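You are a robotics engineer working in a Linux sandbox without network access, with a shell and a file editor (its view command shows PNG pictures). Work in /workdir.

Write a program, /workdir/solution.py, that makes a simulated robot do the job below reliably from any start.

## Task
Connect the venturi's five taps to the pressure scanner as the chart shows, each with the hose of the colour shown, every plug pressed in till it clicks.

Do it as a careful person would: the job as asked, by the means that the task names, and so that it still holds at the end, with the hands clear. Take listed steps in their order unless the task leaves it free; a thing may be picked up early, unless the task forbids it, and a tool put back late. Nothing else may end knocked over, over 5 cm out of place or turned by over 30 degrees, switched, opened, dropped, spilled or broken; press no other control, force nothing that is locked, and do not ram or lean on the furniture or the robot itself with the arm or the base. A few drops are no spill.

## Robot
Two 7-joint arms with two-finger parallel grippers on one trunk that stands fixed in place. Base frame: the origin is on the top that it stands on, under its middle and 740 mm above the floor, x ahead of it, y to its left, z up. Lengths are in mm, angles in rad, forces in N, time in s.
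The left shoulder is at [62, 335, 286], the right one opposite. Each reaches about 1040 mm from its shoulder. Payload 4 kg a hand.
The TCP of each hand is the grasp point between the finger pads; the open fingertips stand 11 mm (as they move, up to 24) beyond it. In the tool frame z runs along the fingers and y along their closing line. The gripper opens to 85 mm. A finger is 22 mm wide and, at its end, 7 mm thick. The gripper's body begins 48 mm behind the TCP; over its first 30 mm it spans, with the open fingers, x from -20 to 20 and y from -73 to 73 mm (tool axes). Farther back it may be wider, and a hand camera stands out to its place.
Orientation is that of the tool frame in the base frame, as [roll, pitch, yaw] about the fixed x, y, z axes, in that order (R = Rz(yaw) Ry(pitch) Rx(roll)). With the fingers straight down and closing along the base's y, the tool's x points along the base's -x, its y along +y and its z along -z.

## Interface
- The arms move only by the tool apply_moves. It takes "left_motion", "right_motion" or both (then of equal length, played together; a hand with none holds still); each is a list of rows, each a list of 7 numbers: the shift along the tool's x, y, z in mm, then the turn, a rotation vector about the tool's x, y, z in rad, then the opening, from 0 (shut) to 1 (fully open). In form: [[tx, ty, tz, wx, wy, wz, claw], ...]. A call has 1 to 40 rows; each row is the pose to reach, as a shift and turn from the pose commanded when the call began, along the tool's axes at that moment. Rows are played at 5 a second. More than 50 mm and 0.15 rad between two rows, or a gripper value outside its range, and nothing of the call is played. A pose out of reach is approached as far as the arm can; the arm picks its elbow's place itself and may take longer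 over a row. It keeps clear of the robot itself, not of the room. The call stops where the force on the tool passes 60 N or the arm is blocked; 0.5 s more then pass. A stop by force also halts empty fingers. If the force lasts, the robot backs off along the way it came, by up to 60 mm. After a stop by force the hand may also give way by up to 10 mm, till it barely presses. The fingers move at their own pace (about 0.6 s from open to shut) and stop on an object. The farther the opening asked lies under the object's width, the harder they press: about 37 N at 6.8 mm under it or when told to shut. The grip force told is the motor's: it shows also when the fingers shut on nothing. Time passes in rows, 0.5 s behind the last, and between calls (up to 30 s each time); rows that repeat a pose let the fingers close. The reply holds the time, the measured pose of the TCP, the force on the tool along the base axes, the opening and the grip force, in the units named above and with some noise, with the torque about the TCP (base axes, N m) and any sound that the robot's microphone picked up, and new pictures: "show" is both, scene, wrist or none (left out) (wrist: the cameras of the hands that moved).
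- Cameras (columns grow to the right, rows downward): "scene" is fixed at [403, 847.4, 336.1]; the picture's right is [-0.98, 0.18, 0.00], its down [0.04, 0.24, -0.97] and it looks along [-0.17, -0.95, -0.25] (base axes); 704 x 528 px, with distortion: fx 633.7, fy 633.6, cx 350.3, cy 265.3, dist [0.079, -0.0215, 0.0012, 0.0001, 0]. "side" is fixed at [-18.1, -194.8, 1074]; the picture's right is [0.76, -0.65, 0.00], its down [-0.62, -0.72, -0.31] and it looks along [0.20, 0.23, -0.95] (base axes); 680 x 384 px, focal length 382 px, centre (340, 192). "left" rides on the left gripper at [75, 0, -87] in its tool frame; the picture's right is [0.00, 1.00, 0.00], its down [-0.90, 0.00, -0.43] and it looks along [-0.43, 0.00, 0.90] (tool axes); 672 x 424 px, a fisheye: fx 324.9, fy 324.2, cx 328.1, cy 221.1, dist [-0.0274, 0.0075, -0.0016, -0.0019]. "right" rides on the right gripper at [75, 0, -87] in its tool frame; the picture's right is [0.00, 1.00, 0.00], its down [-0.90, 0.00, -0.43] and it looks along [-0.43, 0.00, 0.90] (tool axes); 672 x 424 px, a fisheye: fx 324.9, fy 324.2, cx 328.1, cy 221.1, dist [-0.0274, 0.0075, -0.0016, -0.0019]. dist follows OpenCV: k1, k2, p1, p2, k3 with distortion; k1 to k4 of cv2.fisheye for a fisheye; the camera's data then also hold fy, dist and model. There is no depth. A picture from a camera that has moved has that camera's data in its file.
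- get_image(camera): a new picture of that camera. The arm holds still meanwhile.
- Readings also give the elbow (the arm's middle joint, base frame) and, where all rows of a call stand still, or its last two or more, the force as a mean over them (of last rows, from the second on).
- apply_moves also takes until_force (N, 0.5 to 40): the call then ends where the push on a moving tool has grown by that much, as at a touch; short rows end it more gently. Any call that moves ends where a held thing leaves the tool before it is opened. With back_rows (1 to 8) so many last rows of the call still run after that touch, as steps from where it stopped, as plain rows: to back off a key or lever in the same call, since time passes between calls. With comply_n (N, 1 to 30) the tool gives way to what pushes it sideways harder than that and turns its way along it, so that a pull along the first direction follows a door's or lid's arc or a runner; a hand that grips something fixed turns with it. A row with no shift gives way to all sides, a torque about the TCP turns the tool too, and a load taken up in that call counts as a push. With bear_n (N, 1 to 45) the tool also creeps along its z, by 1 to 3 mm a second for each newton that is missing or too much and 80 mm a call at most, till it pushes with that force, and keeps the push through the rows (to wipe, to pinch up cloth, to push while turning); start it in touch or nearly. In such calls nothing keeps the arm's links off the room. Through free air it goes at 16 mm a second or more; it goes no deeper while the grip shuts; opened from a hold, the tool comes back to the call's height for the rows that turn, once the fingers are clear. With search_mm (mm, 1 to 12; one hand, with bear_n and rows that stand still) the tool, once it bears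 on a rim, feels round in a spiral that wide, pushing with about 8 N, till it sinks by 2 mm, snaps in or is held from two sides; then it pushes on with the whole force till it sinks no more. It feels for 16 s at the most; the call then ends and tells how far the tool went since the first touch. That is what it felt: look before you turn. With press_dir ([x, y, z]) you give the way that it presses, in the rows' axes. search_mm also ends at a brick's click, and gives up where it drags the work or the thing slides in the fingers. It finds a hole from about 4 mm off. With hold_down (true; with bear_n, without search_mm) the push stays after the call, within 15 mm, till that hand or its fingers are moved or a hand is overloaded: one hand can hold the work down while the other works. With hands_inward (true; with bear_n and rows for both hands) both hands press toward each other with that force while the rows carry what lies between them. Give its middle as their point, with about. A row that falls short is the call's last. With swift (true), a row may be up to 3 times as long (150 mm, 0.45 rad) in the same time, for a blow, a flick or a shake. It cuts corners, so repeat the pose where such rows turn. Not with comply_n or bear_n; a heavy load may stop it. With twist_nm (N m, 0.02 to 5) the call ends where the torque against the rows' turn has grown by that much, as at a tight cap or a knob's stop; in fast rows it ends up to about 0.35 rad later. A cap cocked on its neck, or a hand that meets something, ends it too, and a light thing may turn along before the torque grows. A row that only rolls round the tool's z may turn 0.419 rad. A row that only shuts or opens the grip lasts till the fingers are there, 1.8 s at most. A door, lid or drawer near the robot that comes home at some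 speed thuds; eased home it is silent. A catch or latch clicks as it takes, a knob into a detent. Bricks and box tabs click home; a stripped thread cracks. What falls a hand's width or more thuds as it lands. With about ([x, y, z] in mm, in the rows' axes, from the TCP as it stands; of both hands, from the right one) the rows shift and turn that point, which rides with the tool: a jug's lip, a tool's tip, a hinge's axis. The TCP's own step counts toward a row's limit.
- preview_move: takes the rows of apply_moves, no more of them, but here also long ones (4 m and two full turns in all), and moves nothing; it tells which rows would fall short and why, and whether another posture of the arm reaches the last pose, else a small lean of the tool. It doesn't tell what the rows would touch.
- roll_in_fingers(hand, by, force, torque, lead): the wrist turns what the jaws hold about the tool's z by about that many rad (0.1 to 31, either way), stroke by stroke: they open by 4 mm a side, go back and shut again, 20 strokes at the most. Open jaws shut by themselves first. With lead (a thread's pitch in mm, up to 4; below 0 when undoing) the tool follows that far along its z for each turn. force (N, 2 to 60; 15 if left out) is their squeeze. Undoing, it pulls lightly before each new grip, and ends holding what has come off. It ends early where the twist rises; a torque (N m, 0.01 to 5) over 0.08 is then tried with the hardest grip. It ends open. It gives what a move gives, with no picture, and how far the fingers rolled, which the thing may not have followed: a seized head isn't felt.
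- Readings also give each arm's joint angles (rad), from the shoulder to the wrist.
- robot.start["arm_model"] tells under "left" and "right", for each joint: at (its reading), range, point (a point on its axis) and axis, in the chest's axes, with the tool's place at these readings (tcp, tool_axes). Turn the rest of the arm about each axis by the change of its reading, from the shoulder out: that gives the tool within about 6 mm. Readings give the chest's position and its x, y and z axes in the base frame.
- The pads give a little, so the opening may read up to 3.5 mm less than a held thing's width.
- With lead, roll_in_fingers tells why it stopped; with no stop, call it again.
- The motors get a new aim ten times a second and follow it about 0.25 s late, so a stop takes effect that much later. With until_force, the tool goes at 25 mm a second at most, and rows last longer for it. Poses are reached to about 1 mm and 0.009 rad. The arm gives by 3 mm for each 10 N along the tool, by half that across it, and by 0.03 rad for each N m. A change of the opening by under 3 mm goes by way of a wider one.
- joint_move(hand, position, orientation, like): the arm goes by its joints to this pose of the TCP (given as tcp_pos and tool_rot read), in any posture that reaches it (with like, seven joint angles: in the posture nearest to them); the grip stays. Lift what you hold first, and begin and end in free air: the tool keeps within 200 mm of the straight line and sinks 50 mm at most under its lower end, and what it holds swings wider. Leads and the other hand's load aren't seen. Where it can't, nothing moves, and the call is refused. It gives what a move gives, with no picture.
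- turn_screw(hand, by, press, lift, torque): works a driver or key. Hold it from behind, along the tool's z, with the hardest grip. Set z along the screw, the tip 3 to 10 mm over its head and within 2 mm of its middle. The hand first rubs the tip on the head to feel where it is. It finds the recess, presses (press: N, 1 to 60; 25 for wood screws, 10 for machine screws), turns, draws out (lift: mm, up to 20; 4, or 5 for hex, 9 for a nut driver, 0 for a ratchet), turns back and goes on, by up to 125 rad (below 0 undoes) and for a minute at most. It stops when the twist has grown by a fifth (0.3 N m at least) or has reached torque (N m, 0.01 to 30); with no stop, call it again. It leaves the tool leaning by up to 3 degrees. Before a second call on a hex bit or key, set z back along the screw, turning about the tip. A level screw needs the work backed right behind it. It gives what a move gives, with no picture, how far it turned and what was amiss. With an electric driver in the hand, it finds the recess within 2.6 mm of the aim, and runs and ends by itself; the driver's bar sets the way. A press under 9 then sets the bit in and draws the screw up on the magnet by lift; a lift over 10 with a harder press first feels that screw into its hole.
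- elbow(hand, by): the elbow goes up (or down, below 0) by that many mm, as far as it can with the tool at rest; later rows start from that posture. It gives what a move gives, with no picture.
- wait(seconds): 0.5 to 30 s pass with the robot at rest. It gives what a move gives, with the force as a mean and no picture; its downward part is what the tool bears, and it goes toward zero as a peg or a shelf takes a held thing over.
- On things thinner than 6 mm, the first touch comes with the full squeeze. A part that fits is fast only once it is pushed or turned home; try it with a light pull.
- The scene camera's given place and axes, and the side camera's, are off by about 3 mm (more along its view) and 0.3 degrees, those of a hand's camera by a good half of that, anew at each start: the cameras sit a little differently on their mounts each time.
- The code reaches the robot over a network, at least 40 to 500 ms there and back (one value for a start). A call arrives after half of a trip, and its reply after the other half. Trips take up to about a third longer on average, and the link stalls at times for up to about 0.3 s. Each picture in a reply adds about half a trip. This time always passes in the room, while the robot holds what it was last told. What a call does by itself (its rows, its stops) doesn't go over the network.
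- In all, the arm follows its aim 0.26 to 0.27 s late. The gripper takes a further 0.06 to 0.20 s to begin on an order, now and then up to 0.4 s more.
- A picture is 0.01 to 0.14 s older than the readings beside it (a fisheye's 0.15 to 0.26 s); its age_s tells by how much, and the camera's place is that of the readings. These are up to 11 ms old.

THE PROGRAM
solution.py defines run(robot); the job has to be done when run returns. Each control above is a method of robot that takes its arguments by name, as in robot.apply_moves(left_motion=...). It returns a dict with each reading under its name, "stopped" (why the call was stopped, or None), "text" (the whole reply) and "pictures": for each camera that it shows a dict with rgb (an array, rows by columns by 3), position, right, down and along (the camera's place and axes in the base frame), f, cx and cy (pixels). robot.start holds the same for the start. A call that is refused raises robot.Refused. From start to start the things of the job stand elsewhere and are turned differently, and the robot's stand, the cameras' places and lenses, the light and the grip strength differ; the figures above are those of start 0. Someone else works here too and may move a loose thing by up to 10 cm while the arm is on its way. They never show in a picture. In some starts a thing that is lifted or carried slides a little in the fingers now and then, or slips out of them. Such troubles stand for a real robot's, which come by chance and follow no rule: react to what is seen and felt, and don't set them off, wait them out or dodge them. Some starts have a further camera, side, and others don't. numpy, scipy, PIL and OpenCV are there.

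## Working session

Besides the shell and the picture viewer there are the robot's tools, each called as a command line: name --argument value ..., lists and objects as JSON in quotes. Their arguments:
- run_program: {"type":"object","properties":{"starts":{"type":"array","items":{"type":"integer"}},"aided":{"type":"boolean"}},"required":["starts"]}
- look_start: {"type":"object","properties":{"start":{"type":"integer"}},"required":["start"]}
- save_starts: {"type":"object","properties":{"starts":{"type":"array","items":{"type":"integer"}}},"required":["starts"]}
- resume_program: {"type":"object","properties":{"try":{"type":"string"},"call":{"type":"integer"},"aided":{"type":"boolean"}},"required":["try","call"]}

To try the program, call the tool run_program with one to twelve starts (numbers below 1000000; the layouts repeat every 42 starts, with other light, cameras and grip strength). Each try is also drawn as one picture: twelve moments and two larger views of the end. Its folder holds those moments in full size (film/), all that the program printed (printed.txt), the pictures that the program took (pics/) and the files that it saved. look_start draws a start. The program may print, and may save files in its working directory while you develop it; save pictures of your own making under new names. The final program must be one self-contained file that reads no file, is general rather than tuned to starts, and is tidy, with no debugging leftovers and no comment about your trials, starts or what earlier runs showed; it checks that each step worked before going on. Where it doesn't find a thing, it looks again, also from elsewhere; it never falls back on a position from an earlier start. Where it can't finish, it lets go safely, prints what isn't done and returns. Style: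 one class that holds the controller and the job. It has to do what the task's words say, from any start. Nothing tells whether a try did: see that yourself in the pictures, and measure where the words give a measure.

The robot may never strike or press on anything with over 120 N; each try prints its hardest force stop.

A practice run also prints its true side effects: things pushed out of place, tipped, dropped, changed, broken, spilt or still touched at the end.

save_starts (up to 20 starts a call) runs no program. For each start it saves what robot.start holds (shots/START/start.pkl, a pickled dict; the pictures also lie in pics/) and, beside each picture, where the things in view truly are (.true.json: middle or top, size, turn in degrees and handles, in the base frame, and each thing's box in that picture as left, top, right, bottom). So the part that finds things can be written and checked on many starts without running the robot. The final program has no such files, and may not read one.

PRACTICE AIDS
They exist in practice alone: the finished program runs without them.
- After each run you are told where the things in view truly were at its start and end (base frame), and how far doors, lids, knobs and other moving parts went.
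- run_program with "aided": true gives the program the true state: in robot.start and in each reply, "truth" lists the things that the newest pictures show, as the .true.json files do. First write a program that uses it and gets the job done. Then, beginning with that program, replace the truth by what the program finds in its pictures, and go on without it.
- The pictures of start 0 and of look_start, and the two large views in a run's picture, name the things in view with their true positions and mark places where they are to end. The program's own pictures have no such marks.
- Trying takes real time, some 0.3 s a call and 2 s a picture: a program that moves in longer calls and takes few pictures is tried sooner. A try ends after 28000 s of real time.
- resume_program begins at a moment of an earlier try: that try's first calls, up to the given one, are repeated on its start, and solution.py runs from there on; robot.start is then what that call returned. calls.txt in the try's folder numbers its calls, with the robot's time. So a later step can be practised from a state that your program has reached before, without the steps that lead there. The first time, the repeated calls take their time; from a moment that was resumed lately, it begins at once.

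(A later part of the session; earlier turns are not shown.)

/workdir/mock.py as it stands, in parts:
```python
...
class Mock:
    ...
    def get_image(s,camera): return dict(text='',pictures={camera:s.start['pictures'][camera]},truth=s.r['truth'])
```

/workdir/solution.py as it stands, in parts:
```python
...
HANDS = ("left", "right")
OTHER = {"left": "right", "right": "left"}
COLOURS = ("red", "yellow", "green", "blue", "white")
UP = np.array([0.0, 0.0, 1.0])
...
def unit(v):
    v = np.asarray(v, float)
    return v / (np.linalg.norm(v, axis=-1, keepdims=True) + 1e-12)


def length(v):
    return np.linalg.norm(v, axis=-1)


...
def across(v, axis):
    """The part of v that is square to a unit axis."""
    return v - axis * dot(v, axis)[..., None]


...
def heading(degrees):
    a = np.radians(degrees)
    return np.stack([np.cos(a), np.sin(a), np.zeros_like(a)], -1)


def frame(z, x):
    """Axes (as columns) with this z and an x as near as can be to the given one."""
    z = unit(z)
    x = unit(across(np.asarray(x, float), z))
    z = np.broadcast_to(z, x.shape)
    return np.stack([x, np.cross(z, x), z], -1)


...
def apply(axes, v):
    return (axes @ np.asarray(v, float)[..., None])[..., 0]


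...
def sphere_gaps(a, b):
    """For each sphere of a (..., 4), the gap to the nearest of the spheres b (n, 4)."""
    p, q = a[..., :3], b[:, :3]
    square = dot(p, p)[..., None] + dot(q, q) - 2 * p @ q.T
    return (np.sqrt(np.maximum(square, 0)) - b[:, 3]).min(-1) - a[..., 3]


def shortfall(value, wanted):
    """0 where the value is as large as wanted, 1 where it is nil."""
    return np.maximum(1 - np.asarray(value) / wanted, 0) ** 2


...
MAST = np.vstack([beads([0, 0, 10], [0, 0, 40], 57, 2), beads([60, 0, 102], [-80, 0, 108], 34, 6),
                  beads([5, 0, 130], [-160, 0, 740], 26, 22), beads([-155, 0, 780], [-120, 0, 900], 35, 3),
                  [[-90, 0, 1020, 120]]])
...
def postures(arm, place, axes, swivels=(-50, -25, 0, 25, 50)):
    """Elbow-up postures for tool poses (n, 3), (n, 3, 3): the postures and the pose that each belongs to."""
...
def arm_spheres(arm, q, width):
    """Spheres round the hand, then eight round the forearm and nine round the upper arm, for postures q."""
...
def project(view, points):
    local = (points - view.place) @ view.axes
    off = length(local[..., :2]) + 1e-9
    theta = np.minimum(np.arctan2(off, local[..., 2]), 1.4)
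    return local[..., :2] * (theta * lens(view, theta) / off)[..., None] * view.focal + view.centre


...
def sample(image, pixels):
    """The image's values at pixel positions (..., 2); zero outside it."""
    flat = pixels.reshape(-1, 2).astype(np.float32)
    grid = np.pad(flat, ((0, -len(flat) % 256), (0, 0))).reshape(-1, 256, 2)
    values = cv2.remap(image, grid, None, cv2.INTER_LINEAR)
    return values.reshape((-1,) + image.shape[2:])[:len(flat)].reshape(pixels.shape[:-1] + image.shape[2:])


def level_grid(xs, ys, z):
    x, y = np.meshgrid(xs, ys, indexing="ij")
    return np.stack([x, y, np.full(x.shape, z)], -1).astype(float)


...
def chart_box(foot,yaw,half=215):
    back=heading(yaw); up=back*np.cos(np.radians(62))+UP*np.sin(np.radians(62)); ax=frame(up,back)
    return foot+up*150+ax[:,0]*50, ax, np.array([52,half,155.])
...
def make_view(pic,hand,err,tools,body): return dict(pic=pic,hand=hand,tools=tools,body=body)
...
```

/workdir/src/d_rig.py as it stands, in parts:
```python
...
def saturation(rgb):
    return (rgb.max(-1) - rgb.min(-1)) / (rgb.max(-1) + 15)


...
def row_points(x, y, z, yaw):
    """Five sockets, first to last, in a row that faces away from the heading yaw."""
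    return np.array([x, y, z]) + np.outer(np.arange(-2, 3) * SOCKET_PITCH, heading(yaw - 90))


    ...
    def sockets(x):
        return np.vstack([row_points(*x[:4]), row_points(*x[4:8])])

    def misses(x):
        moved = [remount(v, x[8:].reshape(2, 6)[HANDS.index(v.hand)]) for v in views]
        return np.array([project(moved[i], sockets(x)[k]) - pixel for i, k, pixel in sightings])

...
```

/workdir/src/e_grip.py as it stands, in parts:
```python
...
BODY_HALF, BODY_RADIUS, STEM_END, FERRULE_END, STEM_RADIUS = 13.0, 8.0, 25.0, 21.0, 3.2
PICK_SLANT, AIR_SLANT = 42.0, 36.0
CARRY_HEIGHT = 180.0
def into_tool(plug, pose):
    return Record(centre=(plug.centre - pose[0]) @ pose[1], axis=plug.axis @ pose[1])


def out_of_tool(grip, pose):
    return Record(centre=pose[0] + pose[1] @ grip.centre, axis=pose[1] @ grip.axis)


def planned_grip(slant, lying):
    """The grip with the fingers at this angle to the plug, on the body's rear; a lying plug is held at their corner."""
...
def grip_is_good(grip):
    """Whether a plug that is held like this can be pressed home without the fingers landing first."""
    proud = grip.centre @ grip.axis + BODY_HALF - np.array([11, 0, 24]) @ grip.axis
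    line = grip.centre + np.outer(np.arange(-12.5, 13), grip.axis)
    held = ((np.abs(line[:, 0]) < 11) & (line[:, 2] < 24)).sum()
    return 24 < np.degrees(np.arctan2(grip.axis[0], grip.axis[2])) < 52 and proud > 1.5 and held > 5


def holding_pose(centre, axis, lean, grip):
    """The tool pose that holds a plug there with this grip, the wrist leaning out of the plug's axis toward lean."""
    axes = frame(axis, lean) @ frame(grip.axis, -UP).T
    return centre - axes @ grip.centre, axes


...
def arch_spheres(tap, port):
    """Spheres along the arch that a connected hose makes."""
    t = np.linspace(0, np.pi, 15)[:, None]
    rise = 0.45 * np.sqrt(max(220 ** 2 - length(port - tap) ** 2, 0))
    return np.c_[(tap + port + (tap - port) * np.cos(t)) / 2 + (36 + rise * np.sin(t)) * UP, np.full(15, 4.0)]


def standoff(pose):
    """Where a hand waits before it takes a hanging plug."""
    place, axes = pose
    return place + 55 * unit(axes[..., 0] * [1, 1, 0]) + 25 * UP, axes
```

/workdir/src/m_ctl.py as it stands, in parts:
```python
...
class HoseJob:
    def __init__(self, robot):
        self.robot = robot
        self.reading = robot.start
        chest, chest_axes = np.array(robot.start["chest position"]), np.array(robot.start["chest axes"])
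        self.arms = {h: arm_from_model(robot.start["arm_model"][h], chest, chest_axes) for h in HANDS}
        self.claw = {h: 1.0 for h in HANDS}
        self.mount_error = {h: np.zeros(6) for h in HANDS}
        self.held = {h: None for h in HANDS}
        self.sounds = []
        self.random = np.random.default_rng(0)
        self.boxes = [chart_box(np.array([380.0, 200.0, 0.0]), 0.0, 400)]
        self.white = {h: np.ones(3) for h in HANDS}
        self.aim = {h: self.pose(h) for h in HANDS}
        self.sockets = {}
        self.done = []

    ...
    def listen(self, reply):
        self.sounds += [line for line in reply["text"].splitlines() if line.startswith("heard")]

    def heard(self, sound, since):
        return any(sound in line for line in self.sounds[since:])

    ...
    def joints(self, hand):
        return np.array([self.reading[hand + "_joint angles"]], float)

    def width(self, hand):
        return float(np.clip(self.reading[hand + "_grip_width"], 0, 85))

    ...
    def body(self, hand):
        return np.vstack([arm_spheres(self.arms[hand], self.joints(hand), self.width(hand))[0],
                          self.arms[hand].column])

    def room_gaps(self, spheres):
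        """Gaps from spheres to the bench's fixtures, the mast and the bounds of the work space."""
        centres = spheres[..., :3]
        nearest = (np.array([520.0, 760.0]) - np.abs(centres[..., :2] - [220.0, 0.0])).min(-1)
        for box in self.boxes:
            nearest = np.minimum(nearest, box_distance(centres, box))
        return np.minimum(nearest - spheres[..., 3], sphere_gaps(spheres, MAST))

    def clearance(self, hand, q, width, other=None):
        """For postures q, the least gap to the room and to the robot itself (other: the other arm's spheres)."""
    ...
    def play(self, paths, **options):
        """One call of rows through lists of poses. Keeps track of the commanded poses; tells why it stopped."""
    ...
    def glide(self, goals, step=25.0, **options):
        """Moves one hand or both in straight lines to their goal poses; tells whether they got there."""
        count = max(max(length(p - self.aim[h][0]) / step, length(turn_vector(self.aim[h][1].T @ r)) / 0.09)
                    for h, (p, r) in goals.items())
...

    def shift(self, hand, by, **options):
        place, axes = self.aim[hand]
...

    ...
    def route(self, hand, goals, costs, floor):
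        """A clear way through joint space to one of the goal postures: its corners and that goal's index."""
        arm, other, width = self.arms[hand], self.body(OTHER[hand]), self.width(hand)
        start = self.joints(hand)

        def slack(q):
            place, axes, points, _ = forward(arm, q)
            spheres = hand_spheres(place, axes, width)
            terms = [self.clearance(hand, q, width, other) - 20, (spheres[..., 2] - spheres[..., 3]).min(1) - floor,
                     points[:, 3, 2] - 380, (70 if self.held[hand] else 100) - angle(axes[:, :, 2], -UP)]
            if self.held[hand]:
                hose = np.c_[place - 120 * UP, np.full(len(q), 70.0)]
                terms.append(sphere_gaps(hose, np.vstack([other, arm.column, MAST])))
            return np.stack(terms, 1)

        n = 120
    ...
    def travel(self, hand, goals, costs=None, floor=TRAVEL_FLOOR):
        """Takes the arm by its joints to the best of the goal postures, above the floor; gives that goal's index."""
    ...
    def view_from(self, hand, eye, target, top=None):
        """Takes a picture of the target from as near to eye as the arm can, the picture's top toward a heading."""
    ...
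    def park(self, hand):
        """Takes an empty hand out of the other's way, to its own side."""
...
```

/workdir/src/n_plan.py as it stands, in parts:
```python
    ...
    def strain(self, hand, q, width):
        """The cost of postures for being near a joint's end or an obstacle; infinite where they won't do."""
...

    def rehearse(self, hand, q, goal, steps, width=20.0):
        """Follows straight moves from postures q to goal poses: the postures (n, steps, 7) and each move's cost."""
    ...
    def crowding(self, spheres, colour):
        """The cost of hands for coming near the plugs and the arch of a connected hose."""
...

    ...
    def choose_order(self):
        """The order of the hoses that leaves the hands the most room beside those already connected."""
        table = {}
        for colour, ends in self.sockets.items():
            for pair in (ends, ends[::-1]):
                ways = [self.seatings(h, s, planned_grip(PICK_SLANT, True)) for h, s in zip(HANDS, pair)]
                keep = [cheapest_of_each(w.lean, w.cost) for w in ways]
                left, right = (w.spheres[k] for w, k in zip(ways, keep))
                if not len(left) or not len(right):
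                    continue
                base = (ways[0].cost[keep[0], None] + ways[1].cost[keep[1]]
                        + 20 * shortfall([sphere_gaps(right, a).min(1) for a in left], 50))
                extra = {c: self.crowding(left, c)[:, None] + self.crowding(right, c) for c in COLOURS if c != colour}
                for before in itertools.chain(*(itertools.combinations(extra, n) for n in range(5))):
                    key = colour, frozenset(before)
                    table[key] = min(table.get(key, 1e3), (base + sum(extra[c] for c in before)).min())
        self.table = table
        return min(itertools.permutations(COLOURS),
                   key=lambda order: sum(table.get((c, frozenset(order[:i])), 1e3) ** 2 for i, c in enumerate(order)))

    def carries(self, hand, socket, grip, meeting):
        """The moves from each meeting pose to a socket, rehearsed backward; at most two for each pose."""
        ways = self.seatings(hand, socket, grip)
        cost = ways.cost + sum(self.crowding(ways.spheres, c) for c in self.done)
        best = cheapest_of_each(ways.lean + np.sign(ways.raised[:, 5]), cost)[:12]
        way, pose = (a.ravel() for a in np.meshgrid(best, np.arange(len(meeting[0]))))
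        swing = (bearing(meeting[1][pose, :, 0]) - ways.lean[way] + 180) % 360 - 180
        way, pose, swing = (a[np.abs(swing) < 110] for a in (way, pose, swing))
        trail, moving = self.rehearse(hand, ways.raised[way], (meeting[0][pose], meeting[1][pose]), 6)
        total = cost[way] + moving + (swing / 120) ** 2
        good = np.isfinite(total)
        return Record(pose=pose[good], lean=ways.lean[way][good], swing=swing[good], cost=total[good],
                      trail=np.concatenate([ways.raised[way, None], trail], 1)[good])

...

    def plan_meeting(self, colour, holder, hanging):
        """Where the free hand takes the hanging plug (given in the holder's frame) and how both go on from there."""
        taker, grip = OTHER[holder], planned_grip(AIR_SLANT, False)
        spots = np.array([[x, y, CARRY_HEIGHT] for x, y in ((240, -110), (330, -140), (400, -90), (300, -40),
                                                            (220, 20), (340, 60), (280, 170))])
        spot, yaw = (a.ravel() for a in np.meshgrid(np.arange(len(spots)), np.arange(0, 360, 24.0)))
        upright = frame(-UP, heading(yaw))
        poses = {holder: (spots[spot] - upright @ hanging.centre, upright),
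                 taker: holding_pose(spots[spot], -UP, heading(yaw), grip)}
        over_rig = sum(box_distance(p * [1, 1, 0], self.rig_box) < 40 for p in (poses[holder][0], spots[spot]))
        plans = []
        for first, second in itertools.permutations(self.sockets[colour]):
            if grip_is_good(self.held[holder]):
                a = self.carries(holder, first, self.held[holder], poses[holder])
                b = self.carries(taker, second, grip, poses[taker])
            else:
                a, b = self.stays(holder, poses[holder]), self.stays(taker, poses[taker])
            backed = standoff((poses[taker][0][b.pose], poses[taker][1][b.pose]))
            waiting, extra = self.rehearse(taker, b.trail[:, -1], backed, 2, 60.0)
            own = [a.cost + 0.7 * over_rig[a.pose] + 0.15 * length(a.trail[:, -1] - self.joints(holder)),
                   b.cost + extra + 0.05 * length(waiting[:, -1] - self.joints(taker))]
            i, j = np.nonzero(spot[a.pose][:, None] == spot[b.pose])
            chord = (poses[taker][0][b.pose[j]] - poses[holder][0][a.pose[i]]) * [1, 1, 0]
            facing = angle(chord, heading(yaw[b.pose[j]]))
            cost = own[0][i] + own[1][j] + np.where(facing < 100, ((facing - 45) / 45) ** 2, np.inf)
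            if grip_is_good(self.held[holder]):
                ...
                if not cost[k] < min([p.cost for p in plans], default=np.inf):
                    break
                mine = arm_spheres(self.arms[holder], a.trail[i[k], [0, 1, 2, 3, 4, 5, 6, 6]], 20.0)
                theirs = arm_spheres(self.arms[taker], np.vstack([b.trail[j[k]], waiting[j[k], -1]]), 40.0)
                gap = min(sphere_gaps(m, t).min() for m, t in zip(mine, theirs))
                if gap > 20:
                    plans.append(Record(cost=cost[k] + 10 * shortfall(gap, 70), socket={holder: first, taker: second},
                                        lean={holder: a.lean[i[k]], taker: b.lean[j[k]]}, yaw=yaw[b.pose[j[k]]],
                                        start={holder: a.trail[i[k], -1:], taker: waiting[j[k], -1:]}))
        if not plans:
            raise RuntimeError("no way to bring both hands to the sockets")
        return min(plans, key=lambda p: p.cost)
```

View /workdir/tmp/b.png

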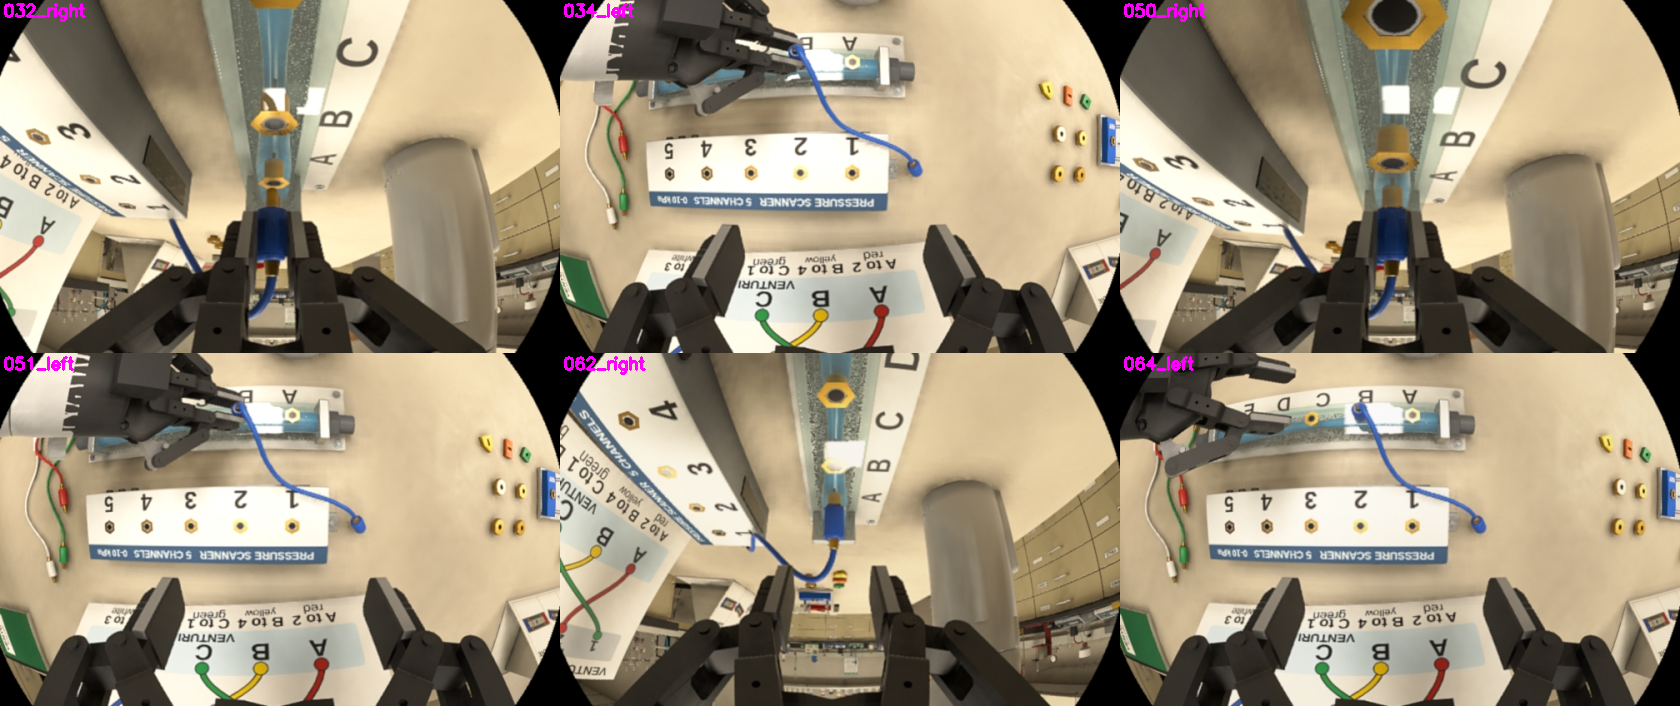

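```bash
cd /workdir && cat > src/f_see.py <<'EOF'


# ---------------------------------------------------------------- finding plugs in pictures

def ramp(value, low, high):
    return np.clip((value - low) / (high - low), 0, 1).astype(np.float32)


def colour_likeness(rgb, colour):
    """How much each pixel has a hose's colour, from 0 to 1."""
    if colour == "white":
        return ramp(saturation(rgb), 0.12, 0.06) * ramp(rgb[..., 2] / np.median(rgb[..., 2]), 1.05, 1.2)
    chroma = (rgb - rgb.mean(-1, keepdims=True)) / (rgb.max(-1, keepdims=True) + 15)
    hue = unit(HUES[colour] - np.mean(HUES[colour]))
    start = {"red": 0.1, "yellow": 0.2}.get(colour, 0.03)
    return ramp(chroma @ hue - 1.5 * length(across(chroma, hue)), start, start + 0.2)


def hose_points(view, middle):
    """Points of the bench top round the middle on which a hose or a plug lies."""
    span = np.arange(-70, 71)
    grid = level_grid(middle[0] + span, middle[1] + span, middle[2])
    pixels = project(view, grid)
    rgb, seen = sample(view.rgb, pixels), sample(view.open, pixels) == 1
    relative = cv2.GaussianBlur(rgb / np.median(rgb[seen], 0), (0, 0), 1)
    return grid[seen & ((np.ptp(relative, axis=-1) > 0.25) | (relative[..., 2] > 1.2))]
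EOF
python3 - <<'EOF'
import re
p='/workdir/src/e_grip.py'; s=open(p).read()
s=s[:s.index('def standoff')]+'''def hanging_offset(grip):
    """About where the free plug hangs, in the frame of an upright tool with this grip."""
    return np.array([-95.0 * np.sign(grip.axis[0]), 0.0, 215.0 - 40.0 * grip.axis[2]])


def hanging_spheres(place, axes, grip):
    """Spheres round the hose that hangs from hands at these poses."""
    behind = unit(apply(axes, -grip.axis) * [1, 1, 0])[..., None, :]
    centres = place[..., None, :] + behind * [[60], [90], [95]] - UP * [[20], [100], [180]]
    return np.concatenate([centres, np.full(centres.shape[:-1] + (1,), 50.0)], -1)


def standoff(pose, distance):
    """Where a hand waits before it takes a hanging plug."""
    place, axes = pose
    return place + distance * (unit(axes[..., 0] * [1, 1, 0]) + 0.3 * UP), axes
'''
open(p,'w').write(s)

p='/workdir/src/m_ctl.py'; s=open(p).read()
s=s.replace('''        start = self.joints(hand)

''','''        start = self.joints(hand)
        if self.held[OTHER[hand]]:
            other = np.vstack([other, hanging_spheres(*self.pose(OTHER[hand]), self.held[OTHER[hand]]) - [0, 0, 0, 25]])

''')
s=s.replace('''                hose = np.c_[place - 120 * UP, np.full(len(q), 70.0)]
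                terms.append(sphere_gaps(hose, np.vstack([other, arm.column, MAST])))
''','''                hose = hanging_spheres(place, axes, self.held[hand])
                terms += [sphere_gaps(hose, np.vstack([other, arm.column, *arches])).min(1), self.room_gaps(hose).min(1)]
''')
s=s.replace('''        start = self.joints(hand)
''','''        start, arches = self.joints(hand), [arch_spheres(*self.sockets[c]) for c in self.done]
''')
open(p,'w').write(s)

p='/workdir/src/n_plan.py'; s=open(p).read()
s=s.replace("        self.table = table\n","").replace("rehearsed backward; at most two for each pose.","rehearsed backward.")
s=s.replace("def plan_meeting(self, colour, holder, hanging):","def plan_meeting(self, colour, holder):").replace(" (given in the holder's frame)","")
s=s.replace("upright @ hanging.centre","upright @ hanging_offset(self.held[holder])")
s=s.replace("poses[taker][1][b.pose]))","poses[taker][1][b.pose]), 110)")
s=s.replace("start={holder: a.trail[i[k], -1:], taker: waiting[j[k], -1:]}))","start={holder: a.trail[i[k], -1:], taker: waiting[j[k], -1:]},\n                                        spot=spots[spot[b.pose[j[k]]]]))")
s+='''
    def plan_carry(self, meeting):
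        """The leans, near those of the meeting's plan, with which both hands can go from here to their sockets."""
        ways = {}
        for hand in HANDS:
            change = np.arange(-45, 46, 7.5)
            leans, socket = meeting.lean[hand] + change, meeting.socket[hand]
            place, axes = holding_pose(socket + BODY_HALF * UP, -UP, heading(leans), self.held[hand])
            raised = place + (CARRY_HEIGHT - BODY_HALF - socket[2]) * UP, axes
            over, carrying = self.rehearse(hand, self.joints(hand).repeat(len(leans), 0), raised, 6)
            down, seating = self.rehearse(hand, over[:, -1], (place, axes), 2, 30.0)
            spheres = np.stack([arm_spheres(self.arms[hand], q, 30.0) for q in np.hstack([over, down])])
            cost = carrying + seating + (change / 40) ** 2 + sum(self.crowding(spheres[:, -1], c) for c in self.done)
            ways[hand] = [Record(lean=leans[k], cost=cost[k], spheres=spheres[k]) for k in np.argsort(cost)[:6]]
        plans = []
        for left, right in itertools.product(*ways.values()):
            gap = min(sphere_gaps(a, b).min() for a, b in zip(left.spheres, right.spheres))
            if gap > 10 and np.isfinite(left.cost + right.cost):
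                plans.append((left.cost + right.cost + 10 * shortfall(gap, 70), left.lean, right.lean))
        return dict(zip(HANDS, min(plans)[1:])) if plans else None

    def plan_pick(self, plugs):
        """The best way for either hand to take one of the plugs from where it lies or stands."""
        plans = []
        for plug, hand in itertools.product(plugs, HANDS):
            lying = abs(plug.axis[2]) < 0.7
            ways = [(planned_grip(slant, lying), lean) for slant in (PICK_SLANT, 66, 90, -90, -114)
                    for lean in ([UP] if lying else heading(np.arange(0, 360, 30.0)))]
            place, axes = map(np.array, zip(*(holding_pose(plug.centre, plug.axis, lean, g) for g, lean in ways)))
            q, way = postures(self.arms[hand], place, axes)
            if not len(q):
                continue
            trail, cost = self.rehearse(hand, q, (place[way] + 280 * UP, axes[way]), 4, plug.opening)
            spheres = arm_spheres(self.arms[hand], q, plug.opening)
            cost += (self.strain(hand, q, plug.opening) + plug.cost + 0.1 * length(q - self.joints(hand))
                     + sum(self.crowding(spheres, c) for c in self.done)
                     + 6 * np.array([not grip_is_good(g) for g, _ in ways])[way]
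                     + 20 * shortfall(self.room_gaps(spheres[:, :12]).min(1) + 3, 5)
                     + np.where((spheres[:, 12:, 2] - spheres[:, 12:, 3]).min(1) < 5, np.inf, 0))
            for k in set(way[np.isfinite(cost)]):
                mine = (way == k) & np.isfinite(cost)
                plans.append(Record(plug=plug, hand=hand, grip=ways[k][0], lean=ways[k][1],
                                    above=trail[mine, 1], costs=cost[mine]))
        return min(plans, key=lambda p: p.costs.min(), default=None)
'''
open(p,'w').write(s)
EOF
cat > src/o_job.py <<'EOF'

    # ------------------------------------------------ getting to know the bench

    def raise_hands(self):
        for back in (np.inf, 420):
            self.glide({h: (np.array([min(p[0], back), p[1], 400]), r) for h, (p, r) in self.aim.items()})

    def survey_chart(self):
        """Reads the chart; gives {colour: (tap, port)}."""
        for x, y, z in ((330, 170, 450), (350, 260, 470), (300, 90, 470), (260, 190, 520), (400, 190, 500)):
            chart = read_chart(self.view_from("left", np.array([x, y, z]), [x + 210, y, 110], 0))
            if chart:
                self.boxes = [chart_box(*chart[:2])]
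                return chart[2]
        raise RuntimeError("the chart could not be read")

    def survey_rig(self):
        """Finds the taps and the ports, and checks the hand cameras' mounts and colours against them."""
        overviews, rows = [], None
        for eye in ((290, 190, 430), (220, 90, 400), (330, 280, 400)):
            if rows is None:
                overviews.append(self.view_from("left", np.array(eye), [290, 170, 0]))
                rows = find_rows(overviews)
        if rows is None:
            raise RuntimeError("the venturi and the scanner were not found")
        middle, views = rows[:, :3].mean(0), []
        for height in (250, 290, 220):
            for hand, side in zip(HANDS, (1, -1)):
                self.park(OTHER[hand])
                for x, y, top in ((10, 130, 0), (0, -110, 180), (-110, 0, 0)):
                    views.append(self.view_from(hand, middle + [x, side * y, height], middle, top))
            rows, errors, agreed = adjust_rows(views, rows)
            if np.sort(agreed.reshape(2, 5))[:, 1].min() >= 3:
                break
        else:
            raise RuntimeError("the sockets could not be measured")
        self.mount_error = errors
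        taps, ports = (row_points(*row) for row in rows)
        self.white = {h: scanner_white([v for v in views if v.hand == h], ports) for h in HANDS}
        axes = frame(UP, ports[2] - taps[2])
        self.boxes += [(taps[2] - 25 * UP, axes, np.array([25.0, 180.0, 28.0])),
                       (ports[2] - 25 * UP, axes, np.array([42.0, 150.0, 25.0]))]
        self.rig_box = middle * [1, 1, 0], axes, np.array([110.0, 190.0, 50.0])
        return taps, ports

    # ------------------------------------------------ picking a hose up

    def holds(self, hand):
        """Whether the hand still has a plug between its fingers."""
        if not 13 < self.width(hand) < 18.5:
            self.held[hand] = None
        return self.held[hand] is not None

    def find_hose(self, colour):
        """Looks over the bench till a plug of the hose is found that can be taken; gives the plan for that."""
        plans = []
        for hand, x, y in (("right", 290, -170), ("right", 400, -110), ("right", 240, -60), ("right", 330, -320),
                           ("left", 270, 130), ("left", 270, 330)):
            self.park(OTHER[hand])
            view = self.view_from(hand, np.array([x, y, 440]), [x, y, 0])
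            plugs = lying_plugs(view, colour)
            for plug in plugs:
                plug.opening, plug.cost = finger_room(view, plug)
                plug.cost += 5 * sum(length(plug.centre - p) < 25 for p in self.misses)
            plans += filter(None, [self.plan_pick(plugs)])
            if plans and min(p.costs.min() for p in plans) < 5 * len(plans):
                break
        if not plans:
            raise RuntimeError("no plug was found that a hand can take")
        return min(plans, key=lambda p: p.costs.min())

    def pick(self, colour):
        """Takes one plug of the hose and lifts the hose clear of the bench."""
        plan = self.find_hose(colour)
        hand, plug = plan.hand, plan.plug
        self.misses.append(plug.centre)
        self.park(OTHER[hand])
        self.grip(hand, 85)
        self.travel(hand, plan.above, plan.costs)
        for height in (70, 25):
            view = self.look(hand)
            plug = plug_near([view], colour, plug)
            if plug is None:
                raise RuntimeError("the plug is no longer where it was")
            self.claw[hand] = finger_room(view, plug)[0] / 85 if height == 25 else 1.0
            place, axes = holding_pose(plug.centre, plug.axis, plan.lean, plan.grip)
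            self.glide({hand: (place + height * UP, axes)})
        if self.glide({hand: (place, axes)}, step=4.0, until_force=8) or length(self.pose(hand)[0] - place) < 3:
            self.grip(hand, 0)
            self.held[hand] = into_tool(plug, self.pose(hand))
        if not self.holds(hand):
            self.grip(hand, plan.plug.opening)
            self.shift(hand, 150 * UP)
            raise RuntimeError("the fingers missed the plug")
        self.shift(hand, 280 * UP, step=15.0)

    # ------------------------------------------------ taking the other end

    def let_go(self, hand):
        """Opens a hand in the air, so that its plug hangs from the other hand."""
        self.held[hand] = None
        self.grip(hand, 70)
        self.glide({hand: standoff(self.aim[hand], 70)})

    def watch_hanging(self, colour, holder, guess, reach):
        """The hanging plug, once it has stopped swinging."""
        last = None
        for _ in range(8):
            self.call("wait", seconds=1.0)
            if not self.holds(holder):
                raise RuntimeError("the hose slipped out of the hand")
            plug = hanging_plug([self.look(h) for h in HANDS], colour, last or guess, reach)
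            if plug is None:
                raise RuntimeError("the hanging plug was not found")
            if length(plug.centre - (last or guess).centre) < 0.1 * reach:
                break
            last = plug
        return plug

    def take_other_end(self, colour, holder):
        """Brings the hands together, and the free one takes the hanging plug."""
        taker, grip = OTHER[holder], planned_grip(AIR_SLANT, False)
        self.measure_grips(colour)
        self.meeting = meeting = self.plan_meeting(colour, holder)
        self.grip(taker, 70)
        if self.clearance(holder, meeting.start[holder], 20.0, self.body(taker)) < 100:
            self.park(taker)
        self.travel(holder, meeting.start[holder], floor=260)
        self.travel(taker, meeting.start[taker])
        plug = self.watch_hanging(colour, holder, Record(centre=meeting.spot, axis=-UP), 100)
        self.shift(holder, meeting.spot - plug.centre, step=8.0)
        plug.centre = meeting.spot
        for distance, reach in ((45, 40), (0, 25), (0, 15)):
            plug = self.watch_hanging(colour, holder, plug, reach)
            side = heading(meeting.yaw + 90)
            pose = holding_pose(plug.centre, across(plug.axis, side), heading(meeting.yaw), grip)
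            if not self.glide({taker: standoff(pose, distance)}, step=12.0):
                raise RuntimeError("the hand did not get to the hanging plug")
        self.grip(taker, 0)
        self.held[taker] = grip
        if not self.holds(taker):
            self.let_go(taker)
            raise RuntimeError("the fingers missed the hanging plug")

    def measure_grips(self, colour):
        hands = [h for h in HANDS if self.holds(h)]
        views = [self.look(h) for h in hands]
        for hand in hands:
            self.held[hand] = held_plug(views, colour, hand, self.held[hand]) or self.held[hand]

    # ------------------------------------------------ plugging in

    def over_socket(self, hand, height):
        """The pose that holds the hand's plug this far above its seat."""
        centre = self.meeting.socket[hand] + (BODY_HALF + height) * UP
        return holding_pose(centre, -UP, heading(self.meeting.lean[hand]), self.held[hand])

    def height_of(self, hand):
        """How far the hand's plug is above its seat."""
        return out_of_tool(self.held[hand], self.pose(hand)).centre[2] - BODY_HALF - self.meeting.socket[hand][2]

    def press_in(self, colour, hand):
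        """Presses the hand's plug into its socket; tells whether it clicked."""
        for attempt in range(4):
            self.glide({hand: self.over_socket(hand, 24)}, step=8.0)
            self.measure_grips(colour)
            if not all(map(self.holds, HANDS)):
                return False
            place, axes = self.over_socket(hand, 16)
            self.glide({hand: (place, axes)}, step=5.0)
            since = len(self.sounds)
            self.shift(hand, (place - self.pose(hand)[0]) * [1, 1, 0])
            self.shift(hand, -24 * UP, step=1.0, until_force=6)
            if self.height_of(hand) > 7:
                self.play({hand: [self.aim[hand]] * 10}, bear_n=16, search_mm=4, press_dir=(-UP @ axes).tolist())
            if self.height_of(hand) < 7 and not self.heard("snap", since):
                self.shift(hand, -9 * UP, step=0.6, until_force=12)
            if self.heard("snap", since):
                return True
        return False

    def plug_in(self, colour):
        """Carries both plugs to their sockets and presses them in."""
        self.measure_grips(colour)
        worst = min(HANDS, key=lambda h: bool(grip_is_good(self.held[h])))
        leans = grip_is_good(self.held[worst]) and self.plan_carry(self.meeting)
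        if not leans:
            self.let_go(worst)
            return
        self.meeting.lean = leans
        for height in (CARRY_HEIGHT - BODY_HALF - SOCKET_HEIGHT, 40):
            if not self.glide({h: self.over_socket(h, height) for h in HANDS}, step=15.0):
                raise RuntimeError("the hands were stopped on their way to the sockets")
        for hand in HANDS:
            if not self.press_in(colour, hand):
                raise RuntimeError("a plug did not click")
        self.held = dict.fromkeys(HANDS)
        self.claw = dict.fromkeys(HANDS, 30 / 85)
        self.play({h: [self.aim[h]] * 3 for h in HANDS})
        self.done.append(colour)
        self.glide({h: (p + 20 * heading(leans[h]) + 35 * UP, r) for h, (p, r) in self.aim.items()}, step=10.0)
        self.glide({h: (p + 130 * UP, r) for h, (p, r) in self.aim.items()})

    def connect(self, colour):
        """Works on one hose, from whatever state it is in, till it is connected."""
        for _ in range(12):
            holders = [h for h in HANDS if self.holds(h)]
            try:
                if not holders:
                    self.pick(colour)
                elif len(holders) == 1:
                    self.take_other_end(colour, *holders)
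                else:
                    self.plug_in(colour)
            except RuntimeError as trouble:
                print(f"{colour} hose: {trouble}")
                self.recover()
            if colour in self.done:
                return

    def recover(self):
        self.glide({h: (np.maximum(p, [-np.inf, -np.inf, 380 if self.holds(h) else 260]), r) for h, (p, r) in self.aim.items()}, step=15.0)

    def run(self):
        self.raise_hands()
        chart = self.survey_chart()
        taps, ports = self.survey_rig()
        self.sockets = {c: (taps[tap], ports[port]) for c, (tap, port) in chart.items()}
        for colour in self.choose_order():
            self.connect(colour)


def run(robot):
    HoseJob(robot).run()
EOF
cat >> src/f_see.py <<'EOF'


def finger_room(view, plug):
    """The opening with which the fingers fit between a lying plug and its neighbours, and a cost for a tight fit."""
    local = (hose_points(view, plug.centre) - plug.centre) @ frame(UP, plug.axis)
    beside = np.abs(local[(local[:, 0] > -24) & (local[:, 0] < 14), 1])
    free = beside[beside > 12.5].min(initial=50.0)
    return np.clip(2 * (free - 11), 25, 40), 20 * shortfall(free - 8, 20)
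EOF
sed -i 's/        self.done = \[\]/        self.done = []\n        self.misses = []/' src/m_ctl.py
cat > devtail.py <<'EOF'


# ======== DEV
import pickle, sys, time, traceback
np.set_printoptions(precision=2, suppress=True, linewidth=200)
def true_plugs(truth, colour):
    hose = [t for t in truth if t['name'] == colour + ' pressure hose']
    out = []
    for t in truth:
        if t['name'] == colour + ' hose plug' and not any(length(p.raw - t['centre']) < 5 for p in out):
            c = np.array(t['centre'], float)
            if not hose: continue
            k = np.array(hose[0]['corners'], float); k = k[np.abs(length(k - c) - 26).argmin()]
            a = unit(c - k)
            out.append(Record(centre=c - 6 * a, axis=a, raw=c, d=length(k - c), tilt=t.get('tilt'), yaw=t.get('yaw')))
    return out
def nearest_true(views, colour, centre, reach):
    ps = [p for p in true_plugs(sum((v.truth for v in views), []), colour) if length(p.centre - centre) < reach]
    return min(ps, key=lambda p: length(p.centre - centre), default=None)
def fmt(x):
    if isinstance(x, Record): return '{' + ' '.join(f'{k}={fmt(v)}' for k, v in vars(x).items() if k not in ('rgb','open','given','tools','dist','focal','truth','above','start','depth','place','axes','cache') and not (k=='centre' and hasattr(x,'rgb'))) + '}'
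    if isinstance(x, dict): return '{' + ' '.join(f'{k}:{fmt(v)}' for k, v in x.items()) + '}'
    if isinstance(x, (list, tuple)): return '[' + ' '.join(map(fmt, x)) + ']'
    if isinstance(x, (float, np.floating)): return f'{x:.2f}'
    return str(x).replace('\n', '')
if USE_TRUTH:
    def lying_plugs(view, colour): return true_plugs(view.truth, colour)
    def plug_near(views, colour, plug): return nearest_true(views, colour, plug.centre, 20)
    def hanging_plug(views, colour, guess, reach): return nearest_true(views, colour, guess.centre, reach + 20)
    def held_plug(views, colour, hand, guess):
        pose = views[0].tools[hand][:2]
        p = nearest_true(views, colour, pose[0], 50)
        return p and into_tool(p, pose)
def traced(name, f, method):
    def g(*a, **k):
        t = time.process_time()
        if method and name in ('pick', 'take_other_end', 'plug_in', 'press_in', 'recover', 'let_go'): print('>>', name, fmt(a[1:]))
        r = f(*a, **k)
        if r is not None or not method: print('  =', name, fmt(a[method:])[:260], '->', fmt(r)[:500], f'({time.process_time() - t:.1f}s)')
        if not method and SAVE:
            strip = lambda x: ('view', x.n) if hasattr(x, 'rgb') else [strip(y) for y in x] if isinstance(x, list) else x
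            with open('vision.pkl', 'ab') as o: pickle.dump((name, [strip(x) for x in a], r), o)
        return r
    return g
for _n in ('lying_plugs', 'plug_near', 'hanging_plug', 'held_plug', 'finger_room', 'read_chart', 'find_rows', 'adjust_rows', 'seated_plug'):
    if _n in globals(): globals()[_n] = traced(_n, globals()[_n], 0)
for _n in ('pick', 'take_other_end', 'plug_in', 'press_in', 'recover', 'let_go', 'plan_pick', 'plan_meeting', 'plan_carry', 'choose_order', 'height_of'):
    if hasattr(HoseJob, _n): setattr(HoseJob, _n, traced(_n, getattr(HoseJob, _n), 1))
_call, _make_view = HoseJob.call, make_view
def call(self, name, **kw):
    try: r = _call(self, name, **kw)
    except self.robot.Refused as e: print('REFUSED', name, e); raise
    R = self.reading
    hs = [h for h in HANDS if h + '_motion' in kw or kw.get('hand') == h]
    extra = [l[:200] for l in R['text'].split('\n') if l and not l.startswith(('left_', 'right_', 'chest', 'clock', 'truth', 'left joints', 'right joints', 'stopped'))]
    self.count = getattr(self, 'count', 0) + 1
    print(f"#{self.count} {R['clock']:.0f}s", name[:5], *[f"{h[0]} {self.pose(h)[0].round(1)} F{np.round(R[h + '_force'])} w{R[h + '_grip_width']:.1f}" for h in hs], {k: v for k, v in kw.items() if k in ('until_force', 'bear_n')} or '', 'STOP ' + r[:160] if r else '', extra or '')
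    return r
HoseJob.call = call
def look(self, hand):
    reply = self.robot.get_image(camera=hand)
    self.listen(reply)
    self.count = getattr(self, 'count', 0) + 1
    args = (reply["pictures"][hand], hand, self.mount_error[hand], self.white[hand], {h: (*self.pose(h), self.width(h)) for h in HANDS}, self.body(OTHER[hand]))
    v = make_view(*args); v.truth = reply.get('truth', []); v.n = self.count
    if SAVE: pickle.dump((args, v.truth), open(f'v{v.n:04d}.pkl', 'wb'))
    return v
HoseJob.look = look
SAVE = True
def run(robot):
    sys.stdout = open('log.txt', 'w', buffering=1)
    job = HoseJob(robot)
    try: job.run()
    except Exception: traceback.print_exc(file=sys.stdout)
    print('END', job.done, job.reading['clock'])
EOF
cat > build.sh <<'EOF'
#!/bin/bash
# build.sh [truth|dev|final]
cd /workdir
cat src/*.py > solution.py
case "$1" in
 truth) echo "USE_TRUTH=True" >> solution.py; cat devtail.py >> solution.py;;
 dev) echo "USE_TRUTH=False" >> solution.py; cat devtail.py >> solution.py;;
esac
python3 -c "import solution" && wc -l solution.py
EOF
chmod +x build.sh; ./build.sh truth
cat > t5.py <<'EOF'
import sys
exec(open('solution.py').read())
from mock import *
SAVE=False
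i=int(sys.argv[1])
m=Mock(globals(),i); j=HoseJob(m); m.start['text']=m.r['text']=''; m.start['stopped']=m.r['stopped']=None
c=[t for t in m.start['truth'] if t['name']=='hose chart'][0]
foot=np.array(c['centre'])*[1,1,0]-96.5*heading(c['yaw']+90)
rows=np.array([[205,160,50.7,0],[325,160,49.2,0.]])
read_chart=lambda v:(foot,c['yaw']+90,dict(zip(COLOURS,[(0,1),(1,3),(2,0),(3,4),(4,2)])))
find_rows=lambda v:rows
adjust_rows=lambda v,r:(rows,j.mount_error,np.full(10,5))
scanner_white=lambda v,p:np.ones(3)
finger_room=lambda v,p:(38,0)
hanging_plug=lambda v,c,g,r:Record(centre=g.centre,axis=-UP)
held_plug=lambda v,c,h,g:g
HoseJob.heard=lambda *a:True
j.run()
EOF
python3 t5.py 0 > tmp/mock.txt 2>&1; grep -v '^#' tmp/mock.txt | cut -c1-330 | head -50; tail -3 tmp/mock.txt
```

```text
1211 solution.py
  = choose_order [] -> [red white yellow green blue] (0.8s)
>> pick [red]
  = lying_plugs [{hand=right n=52} red] -> [{centre=[ 68.88 -60.82   8.  ] axis=[-0.98 -0.2   0.  ] raw=[ 63. -62.   8.] d=25.50 tilt=90 yaw=-80.00} {centre=[281.08 -23.95   8.  ] axis=[0.99 0.16 0.  ] raw=[287. -23.   8.] d=25.32 tilt=90 yaw=-80.00}] (0.0s)
  = plan_pick [[{centre=[ 68.88 -60.82   8.  ] axis=[-0.98 -0.2   0.  ] raw=[ 63. -62.   8.] d=25.50 tilt=90 yaw=-80.00 opening=38 cost=0} {centre=[281.08 -23.95   8.  ] axis=[0.99 0.16 0.  ] raw=[287. -23.   8.] d=25.32 tilt=90 yaw=-80.00 opening=38 cost=0}]] -> {plug={centre=[281.08 -23.95   8.  ] axis=[0.99 0.16 0.  ] raw=[28
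  = lying_plugs [{hand=right n=55} red] -> [{centre=[ 68.88 -60.82   8.  ] axis=[-0.98 -0.2   0.  ] raw=[ 63. -62.   8.] d=25.50 tilt=90 yaw=-80.00} {centre=[281.08 -23.95   8.  ] axis=[0.99 0.16 0.  ] raw=[287. -23.   8.] d=25.32 tilt=90 yaw=-80.00}] (0.0s)
  = plan_pick [[{centre=[ 68.88 -60.82   8.  ] axis=[-0.98 -0.2   0.  ] raw=[ 63. -62.   8.] d=25.50 tilt=90 yaw=-80.00 opening=38 cost=0} {centre=[281.08 -23.95   8.  ] axis=[0.99 0.16 0.  ] raw=[287. -23.   8.] d=25.32 tilt=90 yaw=-80.00 opening=38 cost=0}]] -> {plug={centre=[281.08 -23.95   8.  ] axis=[0.99 0.16 0.  ] raw=[28
  = plug_near [[{hand=left n=61}] red {centre=[281.08 -23.95   8.  ] axis=[0.99 0.16 0.  ] raw=[287. -23.   8.] d=25.32 tilt=90 yaw=-80.00 opening=38 cost=0}] -> {centre=[281.08 -23.95   8.  ] axis=[0.99 0.16 0.  ] raw=[287. -23.   8.] d=25.32 tilt=90 yaw=-80.00} (0.0s)
  = plug_near [[{hand=left n=63}] red {centre=[281.08 -23.95   8.  ] axis=[0.99 0.16 0.  ] raw=[287. -23.   8.] d=25.32 tilt=90 yaw=-80.00}] -> {centre=[281.08 -23.95   8.  ] axis=[0.99 0.16 0.  ] raw=[287. -23.   8.] d=25.32 tilt=90 yaw=-80.00} (0.0s)
>> take_other_end [red left]
  = plan_meeting [red left] -> {cost=0.37 socket={left:[205.  270.   50.7] right:[325.  215.   49.2]} lean={left:0.00 right:0.00} yaw=288.00 spot=[400. -90. 180.]} (0.1s)
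>> plug_in [red]
>> let_go [left]
>> take_other_end [red right]
  = plan_meeting [red right] -> {cost=3.20 socket={right:[205.  270.   50.7] left:[325.  215.   49.2]} lean={right:255.00 left:330.00} yaw=24.00 spot=[ 240. -110.  180.]} (1.8s)
>> plug_in [red]
  = plan_carry [{cost=3.20 socket={right:[205.  270.   50.7] left:[325.  215.   49.2]} lean={right:255.00 left:330.00} yaw=24.00 spot=[ 240. -110.  180.]}] -> {left:337.50 right:270.00} (0.1s)
>> press_in [red left]
  = height_of [left] -> -8.00 (0.0s)
  = height_of [left] -> -8.00 (0.0s)
  = press_in [red left] -> True (0.1s)
>> press_in [red right]
  = height_of [right] -> -8.00 (0.0s)
  = height_of [right] -> -8.00 (0.0s)
  = press_in [red right] -> True (0.1s)
>> pick [white]
  = lying_plugs [{hand=right n=143} white] -> [{centre=[ 182.93 -102.09    8.  ] axis=[-0.99 -0.15  0.  ] raw=[ 177. -103.    8.] d=26.31 tilt=90 yaw=-82.00} {centre=[397.04 -72.69   8.  ] axis=[0.99 0.11 0.  ] raw=[403. -72.   8.] d=26.17 tilt=90 yaw=-82.00}] (0.0s)
  = plan_pick [[{centre=[ 182.93 -102.09    8.  ] axis=[-0.99 -0.15  0.  ] raw=[ 177. -103.    8.] d=26.31 tilt=90 yaw=-82.00 opening=38 cost=0} {centre=[397.04 -72.69   8.  ] axis=[0.99 0.11 0.  ] raw=[403. -72.   8.] d=26.17 tilt=90 yaw=-82.00 opening=38 cost=0}]] -> {plug={centre=[397.04 -72.69   8.  ] axis=[0.99 0.11 0.  ] r
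  = plug_near [[{hand=left n=150}] white {centre=[397.04 -72.69   8.  ] axis=[0.99 0.11 0.  ] raw=[403. -72.   8.] d=26.17 tilt=90 yaw=-82.00 opening=38 cost=0}] -> {centre=[397.04 -72.69   8.  ] axis=[0.99 0.11 0.  ] raw=[403. -72.   8.] d=26.17 tilt=90 yaw=-82.00} (0.0s)
  = plug_near [[{hand=left n=152}] white {centre=[397.04 -72.69   8.  ] axis=[0.99 0.11 0.  ] raw=[403. -72.   8.] d=26.17 tilt=90 yaw=-82.00}] -> {centre=[397.04 -72.69   8.  ] axis=[0.99 0.11 0.  ] raw=[403. -72.   8.] d=26.17 tilt=90 yaw=-82.00} (0.0s)
>> take_other_end [white left]
  = plan_meeting [white left] -> {cost=0.97 socket={left:[205.   50.   50.7] right:[325.  160.   49.2]} lean={left:240.00 right:315.00} yaw=336.00 spot=[ 240. -110.  180.]} (1.9s)
>> plug_in [white]
  = plan_carry [{cost=0.97 socket={left:[205.   50.   50.7] right:[325.  160.   49.2]} lean={left:240.00 right:315.00} yaw=336.00 spot=[ 240. -110.  180.]}] -> {left:240.00 right:315.00} (0.1s)
>> press_in [white left]
  = height_of [left] -> -8.00 (0.0s)
  = height_of [left] -> -8.00 (0.0s)
  = press_in [white left] -> True (0.1s)
>> press_in [white right]
  = height_of [right] -> -8.00 (0.0s)
  = height_of [right] -> -8.00 (0.0s)
  = press_in [white right] -> True (0.1s)
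>> pick [yellow]
  = lying_plugs [{hand=right n=210} yellow] -> [{centre=[ 107.54 -254.31    8.  ] axis=[-0.92  0.38  0.  ] raw=[ 102. -252.    8.] d=26.00 tilt=90 yaw=-113.00} {centre=[ 306.46 -337.69    8.  ] axis=[ 0.92 -0.38  0.  ] raw=[ 312. -340.    8.] d=26.00 tilt=90 yaw=-113.00}] (0.0s)
  = plan_pick [[{centre=[ 107.54 -254.31    8.  ] axis=[-0.92  0.38  0.  ] raw=[ 102. -252.    8.] d=26.00 tilt=90 yaw=-113.00 opening=38 cost=0} {centre=[ 306.46 -337.69    8.  ] axis=[ 0.92 -0.38  0.  ] raw=[ 312. -340.    8.] d=26.00 tilt=90 yaw=-113.00 opening=38 cost=0 -> {plug={centre=[ 306.46 -337.69    8.  ] axis=[ 0.92 
  = lying_plugs [{hand=right n=213} yellow] -> [{centre=[ 107.54 -254.31    8.  ] axis=[-0.92  0.38  0.  ] raw=[ 102. -252.    8.] d=26.00 tilt=90 yaw=-113.00} {centre=[ 306.46 -337.69    8.  ] axis=[ 0.92 -0.38  0.  ] raw=[ 312. -340.    8.] d=26.00 tilt=90 yaw=-113.00}] (0.0s)
  = plan_pick [[{centre=[ 107.54 -254.31    8.  ] axis=[-0.92  0.38  0.  ] raw=[ 102. -252.    8.] d=26.00 tilt=90 yaw=-113.00 opening=38 cost=0} {centre=[ 306.46 -337.69    8.  ] axis=[ 0.92 -0.38  0.  ] raw=[ 312. -340.    8.] d=26.00 tilt=90 yaw=-113.00 opening=38 cost=0 -> {plug={centre=[ 306.46 -337.69    8.  ] axis=[ 0.92 
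  = plug_near [[{hand=right n=220}] yellow {centre=[ 306.46 -337.69    8.  ] axis=[ 0.92 -0.38  0.  ] raw=[ 312. -340.    8.] d=26.00 tilt=90 yaw=-113.00 opening=38 cost=0}] -> {centre=[ 306.46 -337.69    8.  ] axis=[ 0.92 -0.38  0.  ] raw=[ 312. -340.    8.] d=26.00 tilt=90 yaw=-113.00} (0.0s)
  = plug_near [[{hand=right n=222}] yellow {centre=[ 306.46 -337.69    8.  ] axis=[ 0.92 -0.38  0.  ] raw=[ 312. -340.    8.] d=26.00 tilt=90 yaw=-113.00}] -> {centre=[ 306.46 -337.69    8.  ] axis=[ 0.92 -0.38  0.  ] raw=[ 312. -340.    8.] d=26.00 tilt=90 yaw=-113.00} (0.0s)
>> take_other_end [yellow right]
  = plan_meeting [yellow right] -> {cost=0.47 socket={right:[205.  215.   50.7] left:[325.  105.   49.2]} lean={right:0.00 left:0.00} yaw=72.00 spot=[ 330. -140.  180.]} (0.1s)
#449 250s apply l [341.6  45.5  72.4] F[ 0. -0.  0.] w30.0 r [197.8 105.   74.6] F[0. 0. 1.] w30.0   
#450 250s apply l [361.   40.4 107.4] F[ 0. -0.  0.] w30.0 r [177.8 105.  109.6] F[0. 0. 1.] w30.0   
#451 250s apply l [361.   40.4 237.4] F[ 0. -0.  0.] w30.0 r [177.8 105.  239.6] F[0. 0. 1.] w30.0   
```

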